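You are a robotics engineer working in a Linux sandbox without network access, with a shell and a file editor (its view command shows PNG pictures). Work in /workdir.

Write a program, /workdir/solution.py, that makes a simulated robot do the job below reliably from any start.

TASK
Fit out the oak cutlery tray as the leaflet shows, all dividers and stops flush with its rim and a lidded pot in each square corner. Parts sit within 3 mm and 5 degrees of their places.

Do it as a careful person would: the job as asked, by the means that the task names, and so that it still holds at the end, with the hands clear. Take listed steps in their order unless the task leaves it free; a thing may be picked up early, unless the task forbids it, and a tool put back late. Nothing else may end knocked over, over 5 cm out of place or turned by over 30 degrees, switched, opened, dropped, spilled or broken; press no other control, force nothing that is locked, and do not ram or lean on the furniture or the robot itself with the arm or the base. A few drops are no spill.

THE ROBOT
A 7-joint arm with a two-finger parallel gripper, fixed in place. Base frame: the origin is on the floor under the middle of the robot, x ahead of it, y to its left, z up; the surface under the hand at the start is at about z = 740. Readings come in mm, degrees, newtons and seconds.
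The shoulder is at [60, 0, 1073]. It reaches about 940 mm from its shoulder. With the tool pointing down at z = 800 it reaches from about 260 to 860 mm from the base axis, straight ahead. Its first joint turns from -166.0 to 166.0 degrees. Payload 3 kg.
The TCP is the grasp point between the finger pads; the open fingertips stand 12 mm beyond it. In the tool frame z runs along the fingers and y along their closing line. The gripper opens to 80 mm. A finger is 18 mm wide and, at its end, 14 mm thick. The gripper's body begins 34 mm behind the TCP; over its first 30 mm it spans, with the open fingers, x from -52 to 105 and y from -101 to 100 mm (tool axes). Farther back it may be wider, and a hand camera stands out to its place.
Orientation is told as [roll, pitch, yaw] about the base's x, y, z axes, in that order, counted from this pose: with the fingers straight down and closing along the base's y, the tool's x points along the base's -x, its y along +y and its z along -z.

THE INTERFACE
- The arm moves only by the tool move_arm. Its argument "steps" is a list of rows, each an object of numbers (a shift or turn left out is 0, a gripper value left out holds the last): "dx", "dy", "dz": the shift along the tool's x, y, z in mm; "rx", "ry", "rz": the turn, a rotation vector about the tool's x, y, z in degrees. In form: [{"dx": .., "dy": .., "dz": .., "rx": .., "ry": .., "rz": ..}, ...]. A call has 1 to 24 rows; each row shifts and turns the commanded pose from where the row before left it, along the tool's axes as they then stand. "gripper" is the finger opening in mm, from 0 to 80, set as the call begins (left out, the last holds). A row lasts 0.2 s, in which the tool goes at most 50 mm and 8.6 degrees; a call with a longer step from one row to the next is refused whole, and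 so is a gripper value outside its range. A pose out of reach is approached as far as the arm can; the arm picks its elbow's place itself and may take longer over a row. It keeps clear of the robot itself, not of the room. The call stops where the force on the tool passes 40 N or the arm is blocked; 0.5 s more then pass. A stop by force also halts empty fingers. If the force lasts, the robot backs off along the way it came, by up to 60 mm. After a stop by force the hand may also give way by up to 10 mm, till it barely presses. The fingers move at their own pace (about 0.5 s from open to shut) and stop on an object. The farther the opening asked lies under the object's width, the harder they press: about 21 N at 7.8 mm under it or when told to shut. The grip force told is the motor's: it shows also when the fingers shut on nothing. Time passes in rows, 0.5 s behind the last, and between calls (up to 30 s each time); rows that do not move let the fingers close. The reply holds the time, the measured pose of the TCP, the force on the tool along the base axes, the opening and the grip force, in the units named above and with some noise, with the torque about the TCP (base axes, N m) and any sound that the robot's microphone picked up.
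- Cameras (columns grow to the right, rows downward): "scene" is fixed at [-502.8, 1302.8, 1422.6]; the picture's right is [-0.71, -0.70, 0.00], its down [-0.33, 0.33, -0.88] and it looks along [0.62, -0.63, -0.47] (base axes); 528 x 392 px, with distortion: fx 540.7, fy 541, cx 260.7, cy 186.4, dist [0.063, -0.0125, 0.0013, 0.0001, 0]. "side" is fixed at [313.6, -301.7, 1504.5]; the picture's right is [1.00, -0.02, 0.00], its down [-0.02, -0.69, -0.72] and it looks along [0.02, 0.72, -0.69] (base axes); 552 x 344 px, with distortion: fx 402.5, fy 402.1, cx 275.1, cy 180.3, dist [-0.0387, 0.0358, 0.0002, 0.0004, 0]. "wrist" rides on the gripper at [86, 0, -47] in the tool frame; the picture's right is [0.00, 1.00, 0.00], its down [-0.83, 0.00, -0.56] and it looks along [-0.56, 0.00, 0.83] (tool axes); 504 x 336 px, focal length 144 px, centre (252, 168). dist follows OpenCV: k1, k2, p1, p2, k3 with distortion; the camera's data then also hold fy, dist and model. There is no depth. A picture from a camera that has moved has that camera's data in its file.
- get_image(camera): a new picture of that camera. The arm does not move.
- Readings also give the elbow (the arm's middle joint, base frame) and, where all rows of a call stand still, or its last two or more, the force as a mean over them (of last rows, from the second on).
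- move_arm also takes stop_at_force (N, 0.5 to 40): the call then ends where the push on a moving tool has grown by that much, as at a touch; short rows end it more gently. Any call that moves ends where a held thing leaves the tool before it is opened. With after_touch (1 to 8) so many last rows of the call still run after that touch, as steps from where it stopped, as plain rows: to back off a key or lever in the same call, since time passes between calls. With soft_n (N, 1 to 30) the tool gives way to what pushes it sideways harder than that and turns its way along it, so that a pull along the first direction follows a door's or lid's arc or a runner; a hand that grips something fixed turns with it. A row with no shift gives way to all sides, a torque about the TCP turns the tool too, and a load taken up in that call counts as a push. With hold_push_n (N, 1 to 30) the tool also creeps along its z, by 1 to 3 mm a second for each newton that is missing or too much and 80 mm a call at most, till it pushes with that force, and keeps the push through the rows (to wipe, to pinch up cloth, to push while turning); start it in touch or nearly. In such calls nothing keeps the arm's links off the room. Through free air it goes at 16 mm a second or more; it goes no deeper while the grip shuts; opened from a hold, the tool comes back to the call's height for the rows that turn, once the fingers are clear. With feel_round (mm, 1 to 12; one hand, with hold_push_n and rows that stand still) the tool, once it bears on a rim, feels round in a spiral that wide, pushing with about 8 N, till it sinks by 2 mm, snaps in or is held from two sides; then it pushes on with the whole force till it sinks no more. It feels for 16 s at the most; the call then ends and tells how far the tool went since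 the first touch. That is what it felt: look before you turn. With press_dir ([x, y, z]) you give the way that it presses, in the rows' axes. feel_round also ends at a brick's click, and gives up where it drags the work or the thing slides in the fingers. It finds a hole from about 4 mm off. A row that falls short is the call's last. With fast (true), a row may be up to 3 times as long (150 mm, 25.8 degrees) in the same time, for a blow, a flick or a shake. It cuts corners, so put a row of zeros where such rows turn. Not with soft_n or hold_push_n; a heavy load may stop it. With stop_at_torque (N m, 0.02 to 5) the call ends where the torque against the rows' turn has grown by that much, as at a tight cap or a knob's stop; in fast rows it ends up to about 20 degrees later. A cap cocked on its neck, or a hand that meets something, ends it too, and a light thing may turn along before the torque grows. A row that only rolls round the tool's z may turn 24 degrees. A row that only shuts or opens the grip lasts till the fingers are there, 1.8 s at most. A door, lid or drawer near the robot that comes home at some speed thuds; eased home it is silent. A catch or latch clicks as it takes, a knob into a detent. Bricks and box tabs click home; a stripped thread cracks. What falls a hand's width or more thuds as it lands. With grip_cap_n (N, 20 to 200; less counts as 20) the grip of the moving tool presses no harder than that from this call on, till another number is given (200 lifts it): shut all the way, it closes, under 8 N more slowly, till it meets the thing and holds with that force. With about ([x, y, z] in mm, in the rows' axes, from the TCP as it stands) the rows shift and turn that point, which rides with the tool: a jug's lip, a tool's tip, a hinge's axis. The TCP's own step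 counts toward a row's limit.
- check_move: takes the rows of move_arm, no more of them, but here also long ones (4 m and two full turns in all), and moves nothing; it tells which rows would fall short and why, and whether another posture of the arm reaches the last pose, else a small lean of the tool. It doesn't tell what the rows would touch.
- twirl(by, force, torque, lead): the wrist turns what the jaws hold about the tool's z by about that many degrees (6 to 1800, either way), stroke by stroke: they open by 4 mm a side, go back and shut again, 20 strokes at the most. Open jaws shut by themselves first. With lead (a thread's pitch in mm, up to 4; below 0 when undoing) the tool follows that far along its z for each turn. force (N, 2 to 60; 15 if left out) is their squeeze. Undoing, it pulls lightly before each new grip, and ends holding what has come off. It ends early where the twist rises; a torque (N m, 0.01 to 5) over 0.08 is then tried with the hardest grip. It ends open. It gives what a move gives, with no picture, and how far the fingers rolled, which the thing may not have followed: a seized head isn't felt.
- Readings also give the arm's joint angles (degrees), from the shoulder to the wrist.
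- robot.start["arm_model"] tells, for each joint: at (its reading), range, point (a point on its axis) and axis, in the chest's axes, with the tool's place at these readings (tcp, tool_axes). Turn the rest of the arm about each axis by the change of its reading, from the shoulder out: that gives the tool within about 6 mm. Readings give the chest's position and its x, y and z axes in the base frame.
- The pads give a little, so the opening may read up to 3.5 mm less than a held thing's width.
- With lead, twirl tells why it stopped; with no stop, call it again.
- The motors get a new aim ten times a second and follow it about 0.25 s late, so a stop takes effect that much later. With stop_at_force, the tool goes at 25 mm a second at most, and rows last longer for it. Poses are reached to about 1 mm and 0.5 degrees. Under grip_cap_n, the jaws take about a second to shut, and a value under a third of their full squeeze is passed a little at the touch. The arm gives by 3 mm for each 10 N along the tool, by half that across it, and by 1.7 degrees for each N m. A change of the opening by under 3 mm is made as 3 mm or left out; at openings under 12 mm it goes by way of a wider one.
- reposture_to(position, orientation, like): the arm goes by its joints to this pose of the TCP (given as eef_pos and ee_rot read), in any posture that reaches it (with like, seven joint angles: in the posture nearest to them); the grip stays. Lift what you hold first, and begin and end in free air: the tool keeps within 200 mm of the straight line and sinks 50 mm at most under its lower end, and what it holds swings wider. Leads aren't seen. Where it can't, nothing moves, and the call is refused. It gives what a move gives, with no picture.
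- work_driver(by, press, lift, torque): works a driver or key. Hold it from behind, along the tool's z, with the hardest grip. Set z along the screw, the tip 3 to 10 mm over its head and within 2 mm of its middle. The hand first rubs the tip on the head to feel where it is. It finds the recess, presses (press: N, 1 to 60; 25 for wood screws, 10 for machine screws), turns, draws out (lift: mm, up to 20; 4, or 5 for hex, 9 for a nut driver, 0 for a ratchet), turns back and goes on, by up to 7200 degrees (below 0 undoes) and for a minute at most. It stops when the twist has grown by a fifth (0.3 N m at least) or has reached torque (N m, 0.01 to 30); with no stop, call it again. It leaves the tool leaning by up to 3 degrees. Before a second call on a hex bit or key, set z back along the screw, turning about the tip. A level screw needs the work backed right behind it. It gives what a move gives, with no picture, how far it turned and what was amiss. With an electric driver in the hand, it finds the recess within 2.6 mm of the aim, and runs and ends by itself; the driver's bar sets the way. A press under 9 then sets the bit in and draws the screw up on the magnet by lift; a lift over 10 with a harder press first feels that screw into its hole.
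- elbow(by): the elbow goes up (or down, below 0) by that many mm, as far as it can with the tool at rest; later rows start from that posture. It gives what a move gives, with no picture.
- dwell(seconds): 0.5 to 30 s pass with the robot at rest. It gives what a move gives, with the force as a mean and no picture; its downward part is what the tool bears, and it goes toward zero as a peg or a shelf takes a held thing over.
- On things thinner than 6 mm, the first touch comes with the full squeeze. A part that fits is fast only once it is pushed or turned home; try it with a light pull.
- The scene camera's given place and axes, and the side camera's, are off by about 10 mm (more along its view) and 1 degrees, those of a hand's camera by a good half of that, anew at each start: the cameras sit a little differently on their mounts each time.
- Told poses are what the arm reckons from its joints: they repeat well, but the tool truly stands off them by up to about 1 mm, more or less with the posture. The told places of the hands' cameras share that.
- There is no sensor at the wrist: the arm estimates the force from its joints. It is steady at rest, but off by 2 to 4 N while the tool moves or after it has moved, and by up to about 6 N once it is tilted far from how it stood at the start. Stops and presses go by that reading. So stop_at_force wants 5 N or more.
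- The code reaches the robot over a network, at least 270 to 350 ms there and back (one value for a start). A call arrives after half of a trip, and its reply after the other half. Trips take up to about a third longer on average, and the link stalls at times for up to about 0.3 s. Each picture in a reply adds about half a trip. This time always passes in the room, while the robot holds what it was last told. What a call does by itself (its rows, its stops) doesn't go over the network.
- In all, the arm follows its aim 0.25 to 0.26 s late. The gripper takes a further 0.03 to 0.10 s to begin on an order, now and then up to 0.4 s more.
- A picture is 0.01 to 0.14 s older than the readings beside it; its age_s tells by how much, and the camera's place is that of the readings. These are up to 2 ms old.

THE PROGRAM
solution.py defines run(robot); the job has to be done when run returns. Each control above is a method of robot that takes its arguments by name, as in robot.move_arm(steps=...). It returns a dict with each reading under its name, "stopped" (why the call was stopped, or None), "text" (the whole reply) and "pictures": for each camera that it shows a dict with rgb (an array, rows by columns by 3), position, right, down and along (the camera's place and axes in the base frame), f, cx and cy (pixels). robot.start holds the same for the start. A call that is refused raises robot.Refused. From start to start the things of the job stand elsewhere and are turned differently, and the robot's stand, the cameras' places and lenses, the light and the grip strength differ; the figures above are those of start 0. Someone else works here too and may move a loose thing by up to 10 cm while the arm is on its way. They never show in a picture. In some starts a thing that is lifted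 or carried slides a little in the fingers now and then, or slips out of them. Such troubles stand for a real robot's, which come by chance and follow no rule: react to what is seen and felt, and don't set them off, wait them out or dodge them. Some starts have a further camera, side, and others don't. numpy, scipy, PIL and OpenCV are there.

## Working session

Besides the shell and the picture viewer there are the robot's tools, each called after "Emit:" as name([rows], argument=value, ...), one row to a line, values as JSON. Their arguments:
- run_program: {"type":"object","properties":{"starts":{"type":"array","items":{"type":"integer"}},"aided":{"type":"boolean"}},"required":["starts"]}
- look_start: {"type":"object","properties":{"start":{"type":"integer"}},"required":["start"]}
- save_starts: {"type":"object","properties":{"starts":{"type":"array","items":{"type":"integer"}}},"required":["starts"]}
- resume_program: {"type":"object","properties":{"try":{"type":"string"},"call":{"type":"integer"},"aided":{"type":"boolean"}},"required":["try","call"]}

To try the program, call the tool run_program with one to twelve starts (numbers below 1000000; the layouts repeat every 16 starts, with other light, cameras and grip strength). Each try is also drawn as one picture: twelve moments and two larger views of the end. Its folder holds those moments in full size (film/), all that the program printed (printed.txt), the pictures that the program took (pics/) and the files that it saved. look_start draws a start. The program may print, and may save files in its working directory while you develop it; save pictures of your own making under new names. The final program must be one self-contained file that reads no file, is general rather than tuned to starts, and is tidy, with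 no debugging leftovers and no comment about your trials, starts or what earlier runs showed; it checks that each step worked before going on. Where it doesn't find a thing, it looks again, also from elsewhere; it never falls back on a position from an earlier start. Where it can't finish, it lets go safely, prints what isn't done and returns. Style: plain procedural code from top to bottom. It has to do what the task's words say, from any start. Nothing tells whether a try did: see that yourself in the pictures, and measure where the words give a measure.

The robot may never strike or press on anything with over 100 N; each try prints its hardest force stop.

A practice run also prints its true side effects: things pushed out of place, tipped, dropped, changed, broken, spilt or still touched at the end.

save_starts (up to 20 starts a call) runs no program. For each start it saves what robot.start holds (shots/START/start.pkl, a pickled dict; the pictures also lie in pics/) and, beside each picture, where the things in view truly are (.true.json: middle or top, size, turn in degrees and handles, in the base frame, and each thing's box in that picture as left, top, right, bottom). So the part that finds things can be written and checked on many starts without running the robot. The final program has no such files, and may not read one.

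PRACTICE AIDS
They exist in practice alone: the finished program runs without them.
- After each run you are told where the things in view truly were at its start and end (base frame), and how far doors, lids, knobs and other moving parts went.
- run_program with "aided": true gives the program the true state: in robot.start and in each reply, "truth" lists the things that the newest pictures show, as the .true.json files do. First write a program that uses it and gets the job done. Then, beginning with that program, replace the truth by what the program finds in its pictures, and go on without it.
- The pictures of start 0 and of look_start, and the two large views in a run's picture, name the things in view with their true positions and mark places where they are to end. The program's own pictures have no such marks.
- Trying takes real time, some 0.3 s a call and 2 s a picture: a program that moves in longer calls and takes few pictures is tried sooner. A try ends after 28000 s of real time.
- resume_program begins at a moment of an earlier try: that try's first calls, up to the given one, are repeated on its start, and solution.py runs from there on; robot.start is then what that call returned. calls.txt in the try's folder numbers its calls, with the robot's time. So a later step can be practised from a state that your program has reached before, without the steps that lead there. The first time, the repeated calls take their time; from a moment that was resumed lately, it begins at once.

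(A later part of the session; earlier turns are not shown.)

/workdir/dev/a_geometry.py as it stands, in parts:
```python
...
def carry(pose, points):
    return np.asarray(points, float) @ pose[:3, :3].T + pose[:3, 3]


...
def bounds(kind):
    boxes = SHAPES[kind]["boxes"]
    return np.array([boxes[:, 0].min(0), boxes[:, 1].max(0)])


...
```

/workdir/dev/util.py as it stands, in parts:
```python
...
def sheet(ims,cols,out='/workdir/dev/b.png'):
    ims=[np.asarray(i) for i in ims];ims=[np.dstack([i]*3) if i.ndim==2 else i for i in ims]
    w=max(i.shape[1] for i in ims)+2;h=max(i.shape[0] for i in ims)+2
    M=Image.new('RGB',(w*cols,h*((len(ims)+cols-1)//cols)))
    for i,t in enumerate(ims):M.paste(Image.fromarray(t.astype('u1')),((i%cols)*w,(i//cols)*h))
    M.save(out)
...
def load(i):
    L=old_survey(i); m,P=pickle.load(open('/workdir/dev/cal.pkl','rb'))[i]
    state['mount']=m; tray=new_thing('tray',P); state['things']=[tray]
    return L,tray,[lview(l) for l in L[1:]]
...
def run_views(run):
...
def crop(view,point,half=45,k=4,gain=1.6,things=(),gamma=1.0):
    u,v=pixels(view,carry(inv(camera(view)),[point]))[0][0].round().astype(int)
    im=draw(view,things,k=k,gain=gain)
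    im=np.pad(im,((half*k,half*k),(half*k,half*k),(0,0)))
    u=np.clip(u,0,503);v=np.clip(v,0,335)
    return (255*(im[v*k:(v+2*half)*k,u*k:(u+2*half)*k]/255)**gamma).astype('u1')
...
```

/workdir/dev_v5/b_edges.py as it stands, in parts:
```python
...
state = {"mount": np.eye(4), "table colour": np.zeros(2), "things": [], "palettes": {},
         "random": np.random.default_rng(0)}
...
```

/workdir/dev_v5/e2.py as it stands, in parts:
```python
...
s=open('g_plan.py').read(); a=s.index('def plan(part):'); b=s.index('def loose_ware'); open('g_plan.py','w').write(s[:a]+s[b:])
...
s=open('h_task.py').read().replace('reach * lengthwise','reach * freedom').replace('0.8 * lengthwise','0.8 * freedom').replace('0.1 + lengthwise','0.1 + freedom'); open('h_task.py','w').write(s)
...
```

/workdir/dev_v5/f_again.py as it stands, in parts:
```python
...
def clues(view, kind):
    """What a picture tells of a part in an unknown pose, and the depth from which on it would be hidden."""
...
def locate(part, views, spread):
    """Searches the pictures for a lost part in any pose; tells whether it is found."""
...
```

Emit:
run_program(starts=[55,56,57,58], aided=true)

```text
start 55: the program ran to its end; ended at 1891 s after 957 calls; force stops 0; side effects: none; picture: runs/024_start55/film.png
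truly, at the start (base frame, mm): cross divider middle [457.0, 351.0, 766.0], turned 45.0 degrees; housed divider middle [52.0, 714.0, 766.0], turned -45.0 degrees; plain divider middle [118.0, 648.0, 766.0], turned -45.0 degrees; plain divider middle [19.0, 747.0, 766.0], turned -45.0 degrees; housed divider middle [85.0, 681.0, 766.0], turned -45.0 degrees; lane stop middle [403.0, 191.0, 766.0], turned -45.0 degrees; walnut pot middle [530.0, 339.0, 768.0], turned 5.0 degrees; pot lid middle [471.0, 229.0, 753.0], turned 159.0 degrees; lane stop middle [470.0, 124.0, 766.0], turned -45.0 degrees; walnut pot middle [639.0, 438.0, 768.0], turned 40.0 degrees; pot lid middle [623.0, 186.0, 753.0], turned -6.0 degrees; oak cutlery tray middle [286.0, 499.0, 765.0], turned -45.0 degrees
truly, at the end (base frame, mm): cross divider middle [335.0, 547.0, 768.0], turned 135.0 degrees; housed divider middle [217.0, 568.0, 768.0], turned -45.0 degrees; plain divider middle [264.0, 522.0, 768.0], turned -45.0 degrees; plain divider middle [310.0, 476.0, 768.0], turned -45.0 degrees; housed divider middle [356.0, 429.0, 768.0], turned -45.0 degrees; lane stop middle [168.0, 567.0, 768.0], turned -45.0 degrees; walnut pot middle [265.0, 664.0, 774.0], turned 45.0 degrees; pot lid middle [265.0, 664.0, 808.0], turned 136.0 degrees; lane stop middle [355.0, 380.0, 768.0], turned -45.0 degrees; walnut pot middle [451.0, 477.0, 774.0], turned 135.0 degrees; pot lid middle [452.0, 477.0, 808.0], turned 45.0 degrees; oak cutlery tray middle [287.0, 499.0, 765.0], turned -45.0 degrees; leaflet middle [533.0, 729.0, 873.0], turned -57.0 degrees
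lane stop: it slipped out of the fingers
lane stop: it slipped out of the fingers
pot: it slipped out of the fingers
pot: it slipped out of the fingers
pot: it slipped out of the fingers
pot: it slipped out of the fingers
lid: it slipped out of the fingers
lid: it slipped out of the fingers
The tray is fitted out.

start 56: the program ran to its end; ended at 1834 s after 796 calls; force stops 0; side effects: none; picture: runs/024_start56/film.png
truly, at the start (base frame, mm): cross divider middle [492.0, 315.0, 766.0], turned 45.0 degrees; housed divider middle [87.0, 679.0, 766.0], turned -45.0 degrees; plain divider middle [153.0, 613.0, 766.0], turned -45.0 degrees; plain divider middle [54.0, 712.0, 766.0], turned -45.0 degrees; housed divider middle [120.0, 646.0, 766.0], turned -45.0 degrees; lane stop middle [438.0, 156.0, 766.0], turned -45.0 degrees; walnut pot middle [518.0, 218.0, 768.0], turned 48.0 degrees; pot lid middle [647.0, 109.0, 753.0], turned -119.0 degrees; lane stop middle [506.0, 88.0, 766.0], turned -45.0 degrees; walnut pot middle [737.0, 261.0, 768.0], turned -17.0 degrees; pot lid middle [552.0, 139.0, 753.0], turned -47.0 degrees
truly, at the end (base frame, mm): cross divider middle [371.0, 512.0, 768.0], turned 135.0 degrees; housed divider middle [253.0, 532.0, 768.0], turned -45.0 degrees; plain divider middle [300.0, 486.0, 768.0], turned -45.0 degrees; plain divider middle [347.0, 440.0, 768.0], turned -45.0 degrees; housed divider middle [393.0, 394.0, 768.0], turned -45.0 degrees; lane stop middle [376.0, 321.0, 771.0], turned -45.0 degrees; walnut pot middle [146.0, 612.0, 768.0], turned -165.0 degrees; pot lid middle [647.0, 109.0, 753.0], turned -119.0 degrees; lane stop middle [506.0, 88.0, 766.0], turned -45.0 degrees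; walnut pot middle [737.0, 261.0, 768.0], turned -17.0 degrees; pot lid middle [552.0, 139.0, 753.0], turned -47.0 degrees; leaflet middle [591.0, 718.0, 873.0], turned -32.0 degrees; oak cutlery tray middle [323.0, 463.0, 765.0], turned -45.0 degrees
lane stop: it slipped out of the fingers
lane stop: it slipped out of the fingers
lane stop: the fingers did not get hold of it
lane stop: it slipped out of the fingers
lane stop: the fingers did not get hold of it
lane stop: the fingers did not get hold of it
lane stop: the fingers did not get hold of it
lane stop: the fingers did not get hold of it
lane stop: the fingers did not get hold of it
lane stop: the fingers did not get hold of it
lane stop: the fingers did not get hold of it
lane stop: the fingers did not get hold of it
lane stop: the fingers did not get hold of it
lane stop: the fingers did not get hold of it
lane stop: the fingers did not get hold of it
lane stop: the fingers did not get hold of it
lane stop: the fingers did not get hold of it
lane stop: the fingers did not get hold of it
lane stop: the fingers did not get hold of it
lane stop: the fingers did not get hold of it
lane stop: the fingers did not get hold of it
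lane stop: the fingers did not get hold of it
Not fitted: lane stop, lane stop, pot, pot, lid, lid

start 57: the program ran to its end; ended at 1948 s after 924 calls; force stops 0; side effects: none; picture: runs/024_start57/film.png
truly, at the start (base frame, mm): cross divider middle [492.0, 245.0, 766.0], turned 45.0 degrees; housed divider middle [87.0, 608.0, 766.0], turned -45.0 degrees; plain divider middle [153.0, 542.0, 766.0], turned -45.0 degrees; plain divider middle [54.0, 641.0, 766.0], turned -45.0 degrees; housed divider middle [120.0, 575.0, 766.0], turned -45.0 degrees; lane stop middle [438.0, 85.0, 766.0], turned -45.0 degrees; walnut pot middle [583.0, 176.0, 768.0], turned 177.0 degrees; pot lid middle [503.0, 127.0, 753.0], turned 123.0 degrees; lane stop middle [506.0, 18.0, 766.0], turned -45.0 degrees; walnut pot middle [612.0, -37.0, 768.0], turned 155.0 degrees; pot lid middle [624.0, 287.0, 753.0], turned 62.0 degrees
truly, at the end (base frame, mm): cross divider middle [370.0, 441.0, 768.0], turned 135.0 degrees; housed divider middle [252.0, 462.0, 768.0], turned -45.0 degrees; plain divider middle [299.0, 415.0, 768.0], turned -45.0 degrees; plain divider middle [345.0, 369.0, 768.0], turned -45.0 degrees; housed divider middle [391.0, 323.0, 768.0], turned -45.0 degrees; lane stop middle [203.0, 461.0, 768.0], turned 135.0 degrees; walnut pot middle [300.0, 556.0, 774.0], turned -135.0 degrees; pot lid middle [429.0, 313.0, 759.0], turned 135.0 degrees; lane stop middle [390.0, 274.0, 768.0], turned 135.0 degrees; walnut pot middle [487.0, 371.0, 774.0], turned 135.0 degrees; pot lid middle [299.0, 556.0, 808.0], turned 135.0 degrees; oak cutlery tray middle [322.0, 392.0, 765.0], turned -45.0 degrees; leaflet middle [506.0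, 671.0, 873.0], turned -34.0 degrees
lane stop: it slipped out of the fingers
lane stop: it slipped out of the fingers
pot: it slipped out of the fingers
pot: it slipped out of the fingers
lid: it slipped out of the fingers
lid: it is nowhere to be seen
lid: it is nowhere to be seen
The tray is fitted out.

start 58: the program ran to its end; ended at 6139 s after 2326 calls; force stops 0; side effects: none; picture: runs/024_start58/film.png
truly, at the start (base frame, mm): cross divider middle [521.0, -75.0, 766.0], turned 0.0 degrees; housed divider middle [492.0, 468.0, 766.0], turned -90.0 degrees; plain divider middle [492.0, 375.0, 766.0], turned -90.0 degrees; plain divider middle [492.0, 515.0, 766.0], turned -90.0 degrees; housed divider middle [492.0, 422.0, 766.0], turned -90.0 degrees; lane stop middle [370.0, -150.0, 766.0], turned -90.0 degrees; walnut pot middle [605.0, -186.0, 768.0], turned -141.0 degrees; pot lid middle [442.0, -157.0, 753.0], turned -18.0 degrees; lane stop middle [370.0, -245.0, 766.0], turned -90.0 degrees; walnut pot middle [428.0, -349.0, 768.0], turned 90.0 degrees; pot lid middle [586.0, -293.0, 753.0], turned 62.0 degrees; oak cutlery tray middle [505.0, 150.0, 765.0], turned -90.0 degrees
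truly, at the end (base frame, mm): cross divider middle [574.0, 149.0, 768.0], turned 90.0 degrees; housed divider middle [506.0, 247.0, 768.0], turned -90.0 degrees; plain divider middle [506.0, 183.0, 768.0], turned -90.0 degrees; plain divider middle [506.0, 116.0, 768.0], turned -90.0 degrees; housed divider middle [506.0, 51.0, 768.0], turned -90.0 degrees; lane stop middle [471.0, 282.0, 768.0], turned -90.0 degrees; walnut pot middle [608.0, 281.0, 774.0], turned 0.0 degrees; pot lid middle [538.0, 149.0, 759.0], turned -1.0 degrees; lane stop middle [471.0, 18.0, 768.0], turned 90.0 degrees; walnut pot middle [607.0, 18.0, 774.0], turned 90.0 degrees; pot lid middle [586.0, -293.0, 753.0], turned 62.0 degrees; oak cutlery tray middle [506.0, 149.0, 765.0], turned -90.0 degrees; leaflet middle [895.0, 175.0, 873.0], turned -97.0 degrees
pot: it slipped out of the fingers
pot: it slipped out of the fingers
lid: it slipped out of the fingers
lid: it is no longer where it was
lid: it is nowhere to be seen
lid: it is no longer where it was
lid: it is nowhere to be seen
lid: it is nowhere to be seen
lid: it is nowhere to be seen
lid: it is no longer where it was
lid: it is nowhere to be seen
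lid: it is no longer where it was
lid: it is nowhere to be seen
lid: it is nowhere to be seen
lid: it is nowhere to be seen
lid: it is nowhere to be seen
lid: it is nowhere to be seen
lid: it is nowhere to be seen
lid: it is no longer where it was
lid: it is no longer where it was
lid: it is nowhere to be seen
lid: it is nowhere to be seen
lid: it is nowhere to be seen
lid: it is nowhere to be seen
lid: it is nowhere to be seen
lid: it is nowhere to be seen
Not fitted: lid, lid
```

```bash
cd /workdir/dev; echo == 56; sed -n '/INJECTED/,$p' ../runs/024_start56/dev.txt | grep -v 'variants\| again \|fits\|  tray\|settle\|stopped: inj\|locate' | sed 's/\.\([0-9]\)[0-9]/.\1/g; s/^[0-9]*s //' | cut -c1-170 | head -48
```

```text
== 56
c293 INJECTED DROP stop [352.2 298.0 846.2]
c294 SETBACK stop it slipped out of the fingers
c301 unwound [27.5 -31.0 18.6 132.4 9.7 77.2 -38.9]
c310 found True [371.4 276.6 794.0 -85.7 31.8 -30.6] up -0.0 [lane stop [0.4 -0.4 -0.0] -40.0 90]
c310 plan stop 120 []
c310    detour 855 192 8.4 [0.0 0.0 52.0 127.2 -127.2 0.0] 56.0 [-230.0 -20.0 0.0 0.0 0.0 60.0] 0.1 22.3 0.0 22.8
c310 make room pot
c314 pre-grasp pot 72 0.5 [0.0 0.3 -1.0 -0.1 -0.0 0.0]
c316 gripped 55.6 56.0 [0.0 -0.1 -0.2 0.0 0.0 0.0] [0.0 0.0 0.0 0.0 0.0 0.0]
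c319 INJECTED DROP pot [371.4 364.7 868.8]
c320 SETBACK stop it slipped out of the fingers
c333 found True [375.4 359.9 781.2 -23.9 47.2 -137.3] up 0.7 [walnut pot [0.8 0.0 -0.6] 37.0 40]
c333 plan stop 6 []
c333    detour 15 2 56.0 [29.8 -7.8 22.0 -84.9 -35.1 35.1] 44.0 [259.9 -111.0 31.7 -77.6 -54.3 -54.3] 45.8 101.8 25.0 105.6
c337 pre-grasp stop 77 0.5 [-6.4 -0.3 -0.1 -0.0 -0.3 0.0]
c339 gripped 0.0 44.0 [0.5 -0.5 0.4 -0.0 0.0 -0.2] [-0.0 0.0 0.0 0.0 0.0 0.0]
c341 SETBACK stop the fingers did not get hold of it
c355 found True [345.2 289.1 769.4 -3.0 89.7 68.2] up 0.1 [lane stop [3.1 1.5 0.8] -46.0 90]
c355 plan stop 0 []
c355    detour 0 2 inf
c355    slides 144 14 0 [[18 180] [18 180] [18 180] [19 180]]
c355    detour 518 192 10.1 [0.0 0.0 52.0 127.2 -127.2 0.0] 56.0 [-230.0 -20.0 0.0 0.0 0.0 60.0] 40.3 -97.4 0.0 22.8
c355 make room pot
c360 pre-grasp pot 82 0.5 [0.0 0.8 0.2 0.7 -0.0 0.1]
c362 gripped 55.6 56.0 [0.0 0.3 0.1 0.0 0.1 0.1] [0.0 0.0 0.0 0.0 0.0 0.0]
c365 INJECTED DROP pot [386.2 349.3 880.3]
c366 SETBACK stop it slipped out of the fingers
c379 found True [372.6 361.0 783.3 -27.1 52.3 -134.9] up 0.7 [walnut pot [0.2 -0.0 -1.1] 38.0 44]
c379 plan stop 0 []
c379    detour 0 2 inf
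c379    slides 144 14 0 [[18 180] [18 180] [18 180] [19 180]]
c379    detour 470 192 10.4 [0.0 0.0 52.0 127.2 -127.2 0.0] 56.0 [-230.0 -20.0 0.0 0.0 0.0 60.0] 45.1 -96.2 0.0 22.8
c379 make room pot
c384 pre-grasp pot 87 0.5 [-0.4 1.2 0.5 1.5 0.2 -0.4]
c386 gripped 55.6 56.0 [0.1 -0.2 -0.3 0.2 -0.0 -0.2] [0.0 0.0 0.0 0.0 0.0 0.0]
c400 set down [0.4 -0.0 -0.0 -0.0 0.0 0.1] [0.0 0.6 1.6]
c402 plan stop 0 []
c402    detour 0 2 inf
c402    slides 144 6 54 [[19 270] [44 270] [53 270] [61 90]]
c402 slide [140.3 -84.2 50.3 179.4 -13.5 0.0] [3.0 19.7 0.0] True
c404 stopped: stopped in row 11: the force on the tool changed by as much  [-0.9 0.3 1.1] [361.4 305.2 803.1]
c404    down True [-0.3 -0.8 -12.7 -0.1 0.2 -0.2] [-0.9 0.3 1.1]
c406    slid [-1.4 -0.0 -12.8 -0.1 0.3 -0.3] [-6.1 0.8 5.6]
c434 found True [609.2 536.3 780.6 8.6 93.7 -66.8] up 0.0 [lane stop [-247.9 -199.0 -10.7] -45.0 90]
c434 plan stop 54 []
c434    detour 129 2 49.6 [-2.5 -9.3 22.0 15.7 119.2 119.2] 44.0 [277.2 49.9 16.0 -60.3 -60.3 74.4] 37.8 179.5 19.1 11.4
c437 pre-grasp stop 99 0.4 [0.0 -0.1 -0.5 0.7 2.9 0.3]
c438 stopped: stopped in row 2: the force on the tool changed by as much a [1.2 -0.9 -0.9] [612.4 510.8 800.3]
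```

```bash
cd /workdir/dev; echo == 57; sed -n '/INJECTED DROP lid/,$p' ../runs/024_start57/dev.txt | grep -v 'fits\|  tray\|settle\|stopped: inj\|variants' | sed 's/\.\([0-9][0-9]\)/.\1/g; s/^[0-9]*s //' | cut -c1-150 | head -60;  echo == 58; sed -n '/INJECTED DROP lid/,$p' ../runs/024_start58/dev.txt | grep -v 'fits\|  tray\|settle\|stopped: inj\|variants' | sed 's/^[0-9]*s //' | cut -c1-150 | head -22
```

```text
== 57
c686 INJECTED DROP lid [466.00 349.60 865.00]
c687 SETBACK lid it slipped out of the fingers
c694 seated lid 154 [0.51 0.43] [-0.89 -0.15 -1.44 -0.70] False
c707 again lid 155 [466.25 350.14 839.92 0.52 0.35 45.70]
c707    locate [0.03 0.03 0.02 -0.01] 0.65
c707 found False [429.55 311.73 746.77 2.33 -0.05 44.58] up 1.00 [pot lid [-0.74 1.76 -1.01] 135.00 0]
c720 again lid 159 [466.25 350.14 839.92 0.52 0.35 45.70]
c720    locate [0.07 0.07 0.06 0.04] 0.40
c733    locate [-0.01 -0.01 -0.01 -0.02] 0.34
c733 found False [345.72 674.71 774.44 -98.39 -44.33 -99.73] up 0.01 [pot lid [-55.60 -128.53 33.44] 135.00 0]
c747 again lid 167 [590.46 123.19 740.00 0.00 0.00 -44.96]
c747    locate [0.05 0.04 0.04 0.03] 0.10
c760    locate [0.00 0.00 0.00 -0.01] 0.23
c760 found False [69.42 533.01 789.57 57.19 125.31 78.96] up -0.45 [pot lid [221.21 14.67 24.45] 135.00 0]
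c773 again lid 175 [52.72 660.26 740.00 0.00 0.00 -44.96]
c773    locate [0.03 0.03 0.03 0.01] 0.45
c786    locate [0.02 0.01 0.01 -0.00] 0.35
c786 found False [341.97 667.36 785.96 -97.48 -30.67 -86.69] up 0.01 [pot lid [-51.35 -121.62 21.85] 135.00 0]
c786 SETBACK lid it is nowhere to be seen
c793 seated lid 184 [0.49 0.44] [-1.43 -0.23 -1.61 -0.41] False
c806 again lid 185 [466.25 350.14 839.92 0.52 0.35 45.70]
c806    locate [0.02 0.02 0.02 -0.01] 0.55
c806 found False [428.38 312.91 746.10 -2.55 0.16 45.14] up 1.00 [pot lid [0.81 -0.46 -0.34] 135.00 0]
c818 unwound [9.40 -30.50 17.80 132.20 9.10 77.40 -38.60]
c822 again lid 189 [466.25 350.14 839.92 0.52 0.35 45.70]
c822    locate [0.07 0.07 0.07 0.04] 0.53
c825 drift [-2.14 1.07 -0.60 -0.10 -0.10 0.10]
c835    locate [0.00 -0.01 -0.02 -0.04] 0.30
c835 found False [446.20 760.58 777.18 -50.27 -31.59 -153.77] up 0.75 [pot lid [-153.94 -210.30 20.94] 135.00 0]
c849 again lid 197 [590.46 123.19 740.00 0.00 0.00 -44.96]
c849    locate [0.04 0.03 0.03 0.02] 0.36
c852 drift [0.80 -1.75 -1.24 0.10 0.10 -0.08]
c862    locate [-0.02 -0.02 -0.02 -0.04] 0.39
c862 found False [160.47 347.60 769.03 -32.22 79.91 36.88] up 0.10 [pot lid [129.16 199.12 37.65] 135.00 0]
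c875 again lid 205 [52.72 660.26 740.00 0.00 0.00 -44.96]
c875    locate [0.03 0.02 0.02 0.01] 0.30
c888    locate [-0.01 -0.01 -0.01 -0.02] 0.24
c888 found False [177.02 612.48 785.63 42.84 -110.28 31.01] up -0.44 [pot lid [130.27 -47.91 28.15] 135.00 0]
c888 SETBACK lid it is nowhere to be seen
c896 seated lid 214 [0.46 0.41] [-0.75 -0.11 -1.22 -0.58] True
c908 seated cross 218 [0.67 0.62] [-0.12 -0.13 0.36 0.35] True
c908 seated plain 218 [0.71 0.66] [-0.07 -0.08 0.35 0.34] True
c908 seated plain 218 [0.69 0.64] [0.24 0.25 0.42 0.43] True
c908 seated left 218 [0.64 0.59] [0.64 0.64 -0.21 -0.20] True
c908 seated right 218 [0.66 0.61] [0.53 0.54 0.03 0.04] True
c908 seated stop 218 [0.53 0.48] [-0.09 -0.13 -0.08 -0.12] True
c908 seated stop 218 [0.61 0.56] [-0.27 -0.25 0.28 0.30] True
c908 seated lid 218 [0.61 0.57] [0.43 0.11 -0.55 -0.87] True
c908 seated lid 218 [0.49 0.47] [-0.84 -0.54 0.60 0.90] False
c915 seated lid 220 [0.48 0.38] [-1.04 -0.38 -1.42 -0.75] False
c923 seated lid 222 [0.48 0.40] [-1.17 -0.50 -1.35 -0.67] True
c924 END []
== 58
c515 INJECTED DROP lid [553.40 177.90 846.30]
c516 SETBACK lid it slipped out of the fingers
c529 again lid 118 [554.23 178.18 821.66 -0.14 0.04 -0.70]
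c529    locate [0.03 -0.00 -0.00 -0.02] 0.37
c542    locate [0.05 0.05 0.04 0.02] 0.46
c542 found True [760.09 322.00 771.85 77.87 37.87 84.88] up 0.23 [pot lid [-234.68 -170.13 -15.84] -1.00 0]
c542 plan lid 30 []
c542    detour 120 240 29.42 [0.00 5.84 11.16 80.18 -80.18 61.52] 56.00 [318.56 75.41 9.51 24.86 3.26 14.70] 24.57 149.09 50.00 32.88
c545 pre-grasp lid 126 0.14 [2.35 -1.21 0.53 -0.63 0.84 0.40]
c545 SETBACK lid it is no longer where it was
c559 again lid 127 [760.09 322.00 771.85 77.87 37.87 84.88]
c559    locate [0.10 0.09 0.09 0.08] 0.36
c559 found False [822.30 330.24 769.25 60.30 22.80 92.95] up 0.55 [pot lid [-294.84 -177.80 -17.51] -1.00 0]
c572 again lid 131 [760.09 322.00 771.85 77.87 37.87 84.88]
c572    locate [0.10 0.10 0.10 0.09] 0.39
c585    locate [0.09 0.09 0.09 0.07] 0.38
c585 found False [839.44 327.23 773.06 -155.85 3.16 30.84] up -0.86 [pot lid [-296.66 -183.00 -2.67] -1.00 0]
c598 unwound [-58.10 -30.80 17.70 132.40 9.20 77.20 -38.60]
c602 again lid 139 [505.78 -229.93 740.00 0.00 0.00 -89.94]
c602    locate [0.04 0.04 0.03 0.01] 0.18
c615    locate [-0.00 -0.02 -0.02 -0.04] 0.21
c615 found False [570.74 364.97 772.47 58.64 -131.46 -5.47] up -0.81 [pot lid [-25.27 -213.64 -2.77] -1.00 0]
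```

```bash
cd /workdir/dev; cat > lb.py <<'EOF'
"""locate benchmark on real snapshots: usage lb.py run[:k,k] ..."""
exec(open('util.py').read())
import time
LOGS=[]
def log(*a): LOGS.append(a)
NAME={"cross": "cross", "stop": "stop", "pot": "walnut pot", "lid": "lid"}
def truth_near(run,call,kind,point):
    start,calls=CACHE.setdefault(run,None) or CACHE.__setitem__(run,pickle.load(open(f'/workdir/runs/{run}/calls.pkl','rb'))) or CACHE[run]
    T=[t for _,_,r in calls[call-12:call+1] for t in r.get('truth') or [] if NAME.get(kind,'divider') in t['name']]
    return min(T,key=lambda t:norm(np.array(t['centre'])-point),default=None)
CACHE={}
def cases(arg):
    run,_,ks=arg.partition(':'); V=run_views(run); S=pickle.load(open(f'/workdir/runs/{run}/snapshots.pkl','rb'))
    for k in ([int(x) for x in ks.split(',')] if ks else range(len(S))):
        st,part,ns=S[k]; state.update(st); yield run,k,part,[V[n] for n in ns]
    CACHE.clear()
if __name__=='__main__':
  for arg in sys.argv[1:]:
    for run,k,part,views in cases(arg):
        LOGS.clear(); t0=time.time(); p0=carry(part['pose'],bounds(part['kind']).mean(0))
        ok=locate(part,views,50); c=carry(part['pose'],bounds(part['kind']).mean(0))
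        t=truth_near(run,views[-1]['call'],part['kind'],c); l=[x for x in LOGS if x[0]=='   locate'][-1]
        e=norm(np.array(t['centre'])-c) if t else -1
        tilt=np.degrees(np.arccos(part['pose'][2,2]))
        print(run,k,part['kind'],'ok' if ok else 'NO','err %.0f'%e,'tilt %.0f/%s'%(tilt,t and t['tilt']),'score %.3f sup %.2f (%.2f)'%(l[1][0],l[2],l[2]/state['least support']),carry(inv(state['site']),c).round(),'%.0fs'%(time.time()-t0),flush=True)
EOF
python3 - <<'EOF'
exec(open('lb.py').read().split("if __name__")[0])
ims=[]
for arg,pt in (('024_start58:0',(538,149,759)),('024_start57:6',(429,313,759)),('024_start56:4',(376,321,771))):
    for run,k,part,views in cases(arg):
        print(run,k,part['kind'],part['pose'][:3,3],views[0]['n'])
        ims+=[crop(v,pt,half=45,k=4,gain=1.3) for v in views]
sheet(ims,4)
EOF
```

```text
024_start58 0 pot [605.08  33.74 814.68] 92
024_start57 6 pot [466.93 351.05 820.89] 133
024_start56 4 stop [357.5  299.64 769.48] 91
```

View /workdir/dev/b.png

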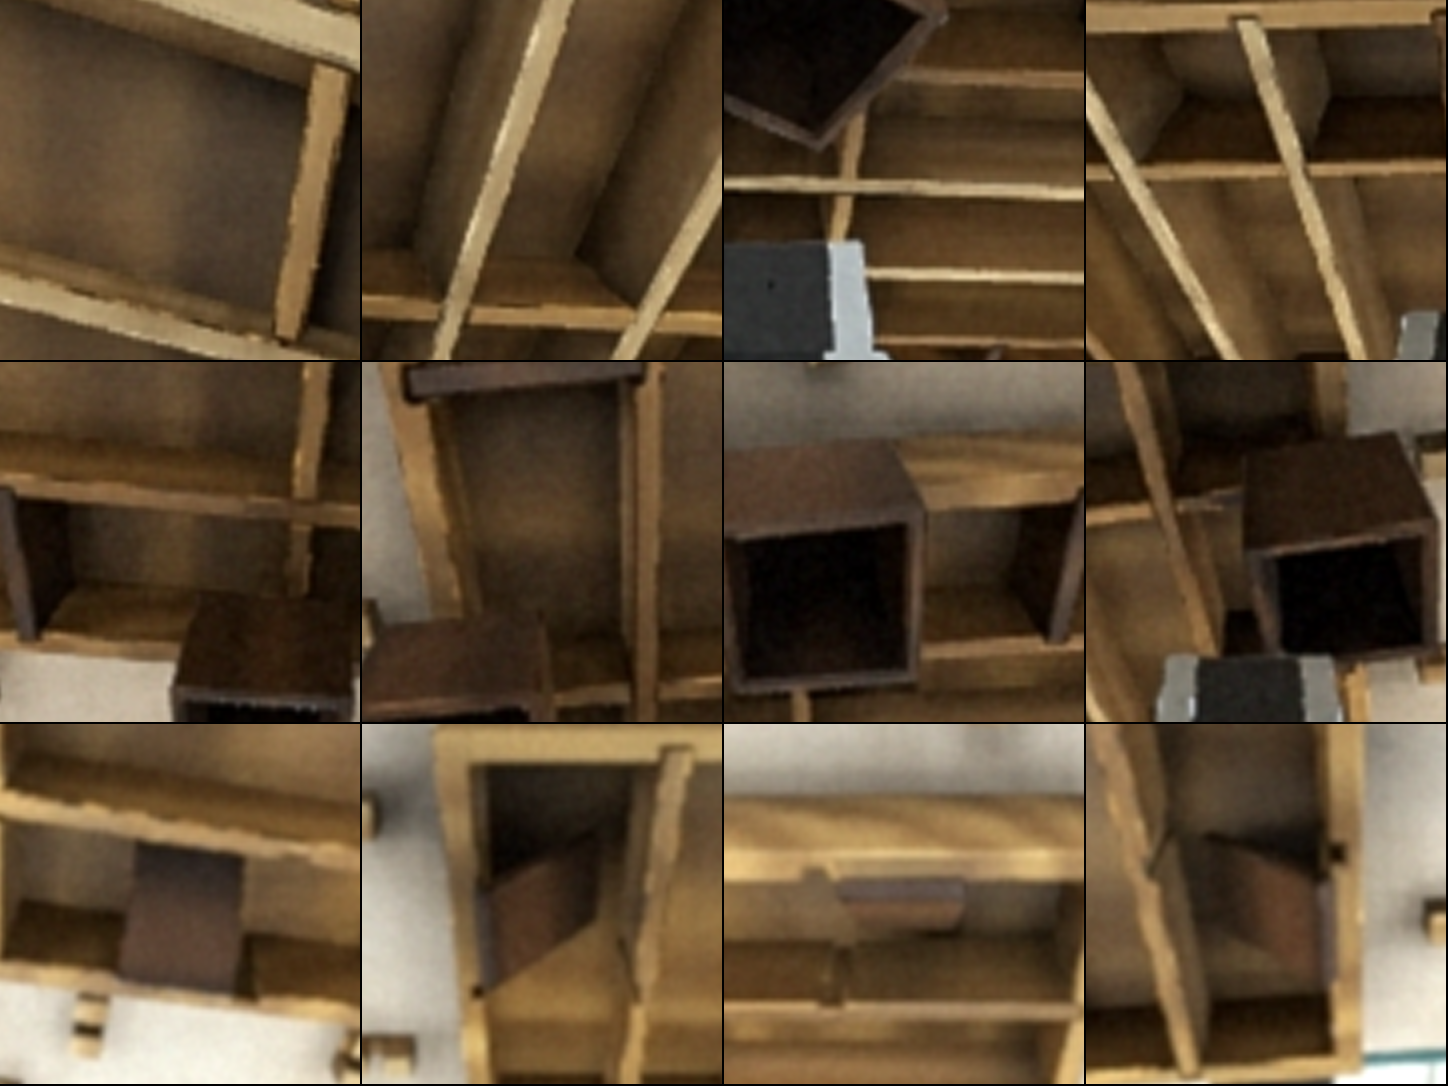

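```bash
cd /workdir/dev; export OMP_NUM_THREADS=1; python3 - <<'EOF'
import pickle,glob
for d in sorted(glob.glob('/workdir/runs/02[2-4]_*')):
    S=pickle.load(open(d+'/snapshots.pkl','rb')); print(d[-11:],' '.join(f"{k}{s[1]['kind'][:2]}{s[2][0]}" for k,s in enumerate(S[:16])))
EOF
(timeout 550 python3 lb.py 024_start55 024_start56:0,1,2,3,4 > o1.txt 2>&1 &); timeout 550 python3 lb.py 024_start57:0,1,2,3,4,5,6,7,8 024_start58:0,1,2,3,4 023_start53:3,4 > o2.txt 2>&1; sleep 10; cat o1.txt o2.txt
```

```text
022_start45 0cr24 1cr36 2st81 3st94 4st99 5st107 6st111 7po124 8po132 9po145 10po149 11li166
022_start48 0st68 1st81 2po102 3po107 4li127
022_start49 0st64 1st77 2st82 3st90 4st94 5po107 6po111 7po116 8po124
022_start50 0st74 1po79 2st87 3st91 4st99 5st103 6st116 7st124 8st132 9st136 10st140 11st148 12st152 13po165 14po170 15po185
023_start51 0cr24 1pl45 2le63 3st92 4li132
023_start52 0pl32 1ri61 2ri73 3li118
023_start53 0le55 1ri68 2po105 3li118
023_start54 0le53 1li116 2li128
024_start55 0st64 1st69 2po90 3po95 4po108 5po115 6li132 7li136 8li140 9li144 10li148 11li152 12li156 13li164 14li172 15li177
024_start56 0st68 1po73 2st78 3po83 4st91 5st95 6st100 7st105 8st110 9st115 10st120 11st125 12st130 13st135 14st140 15st145
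024_start57 0st64 1st68 2st72 3st77 4st89 5po118 6po133 7li155 8li159 9li163 10li167 11li171 12li175 13li179 14li185 15li189
024_start58 0po92 1po97 2li118 3li122 4li127 5li131 6li135 7li139 8li143 9li147 10li151 11li155 12li159 13li163 14li167 15li171
024_start55 0 stop ok err 1 tilt 43/44 score 0.149 sup 0.48 (1.36) [138. -99.  59.] 9s
024_start55 1 stop ok err 1 tilt 36/36 score 0.125 sup 0.51 (1.43) [135. -98.  59.] 8s
024_start55 2 pot ok err 1 tilt 1/0 score 0.137 sup 0.48 (1.36) [-26.  98.  79.] 7s
024_start55 3 pot ok err 2 tilt 41/38 score 0.105 sup 0.43 (1.20) [-66. 101.  61.] 7s
024_start55 4 pot ok err 1 tilt 0/0 score 0.148 sup 0.48 (1.35) [164. 101.  79.] 7s
024_start55 5 pot ok err 1 tilt 52/51 score 0.186 sup 0.47 (1.32) [123. 104.  72.] 6s
024_start55 6 lid ok err 2 tilt 143/145 score 0.088 sup 0.58 (1.63) [63. 36. 22.] 7s
024_start55 7 lid ok err 2 tilt 152/151 score 0.129 sup 0.57 (1.59) [63. 30. 21.] 7s
024_start55 8 lid ok err 1 tilt 156/154 score 0.144 sup 0.52 (1.47) [64. 29. 21.] 7s
024_start55 9 lid ok err 2 tilt 155/155 score 0.161 sup 0.56 (1.58) [66. 26. 22.] 7s
024_start55 10 lid ok err 1 tilt 179/180 score 0.120 sup 0.59 (1.67) [66. 26. 20.] 7s
024_start55 11 lid ok err 1 tilt 180/180 score 0.140 sup 0.62 (1.74) [66.  5. 20.] 7s
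024_start55 12 lid ok err 2 tilt 179/180 score 0.163 sup 0.62 (1.75) [66. -9. 20.] 7s
024_start55 13 lid ok err 1 tilt 144/145 score 0.282 sup 0.48 (1.34) [330.  11.  14.] 7s
024_start55 14 lid ok err 1 tilt 1/0 score 0.328 sup 0.52 (1.47) [352.  22.  14.] 6s
024_start55 15 lid ok err 2 tilt 47/47 score 0.214 sup 0.57 (1.59) [133.  44.  62.] 6s
024_start57 0 stop NO err 11 tilt 31/0 score 0.178 sup 0.37 (0.95) [ 59. -82.  32.] 9s
024_start57 1 stop ok err 11 tilt 30/0 score 0.169 sup 0.44 (1.14) [ 58. -80.  32.] 7s
024_start57 2 stop NO err 11 tilt 32/0 score 0.178 sup 0.38 (0.99) [ 59. -82.  33.] 8s
024_start57 3 stop ok err 0 tilt 1/0 score 0.194 sup 0.58 (1.50) [ 57. -77.  28.] 8s
024_start57 4 stop ok err 1 tilt 0/0 score 0.348 sup 0.64 (1.67) [258. -91.  22.] 7s
024_start57 5 pot ok err 0 tilt 1/0 score 0.124 sup 0.53 (1.38) [52. 76. 78.] 6s
024_start57 6 pot ok err 0 tilt 1/0 score 0.175 sup 0.56 (1.45) [160.  61.  78.] 7s
024_start57 7 lid NO err 2 tilt 2/0 score 0.030 sup 0.65 (1.67) [133.  19.  20.] 7s
024_start57 8 lid ok err 2 tilt 3/0 score 0.074 sup 0.71 (1.83) [133.  19.  20.] 7s
024_start58 0 pot ok err 1 tilt 1/0 score 0.213 sup 0.58 (1.44) [153. 100.  78.] 7s
024_start58 1 pot ok err 0 tilt 1/0 score 0.218 sup 0.60 (1.51) [146. 100.  78.] 7s
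024_start58 2 lid NO err 296 tilt 168/0 score 0.046 sup 0.34 (0.86) [-169.  275.   22.] 7s
024_start58 3 lid NO err 288 tilt 66/0 score 0.042 sup 0.32 (0.81) [-171.  263.   36.] 7s
024_start58 4 lid NO err 344 tilt 128/0 score 0.094 sup 0.35 (0.87) [-181.  324.   28.] 7s
023_start53 3 lid ok err 3 tilt 147/145 score 0.069 sup 0.65 (1.60) [73. 33. 20.] 7s
Traceback (most recent call last):
  File "/workdir/dev/lb.py", line 19, in <module>
    for run,k,part,views in cases(arg):
                            ~~~~~^^^^^
  File "/workdir/dev/lb.py", line 15, in cases
    st,part,ns=S[k]; state.update(st); yield run,k,part,[V[n] for n in ns]
               ~^^^
IndexError: list index out of range
```

```bash
cd /workdir/dev; tail -5 o1.txt; OMP_NUM_THREADS=1 python3 - <<'EOF'
exec(open('lb.py').read().split("if __name__")[0])
ims=[]
for arg,pt in (('024_start58:2',(538,149,759)),('024_start57:7',(429,313,759))):
    for run,k,part,views in cases(arg):
        ims+=[crop(v,pt,half=45,k=4,gain=1.3) for v in views]
        C=[clues(v,'lid') for v in views]
        ims+=[crop({**v,'rgb':np.dstack([127+127*c['colour'],127+127*c['colour']+0*c['edges'][2].max(0),127+127*c['colour']])*(1-np.clip(c['edges'][3].max(0),0,1))[...,None]+np.clip(c['edges'][3].max(0),0,1)[...,None]*[255,0,0]},pt,half=45,k=4,gain=1) for v,c in zip(views,C)]
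sheet(ims,4)
EOF
```

```text
024_start55 14 lid ok err 1 tilt 1/0 score 0.328 sup 0.52 (1.47) [352.  22.  14.] 6s
024_start55 15 lid ok err 2 tilt 47/47 score 0.214 sup 0.57 (1.59) [133.  44.  62.] 6s
024_start56 0 stop ok err 1 tilt 90/90 score 0.256 sup 0.51 (1.47) [166. -74.  54.] 7s
024_start56 1 pot ok err 1 tilt 40/40 score 0.157 sup 0.48 (1.39) [129. -35.  62.] 7s
024_start56 2 stop ok err 328 tilt 59/90 score 0.071 sup 0.42 (1.20) [141. 247.  43.] 7s
```

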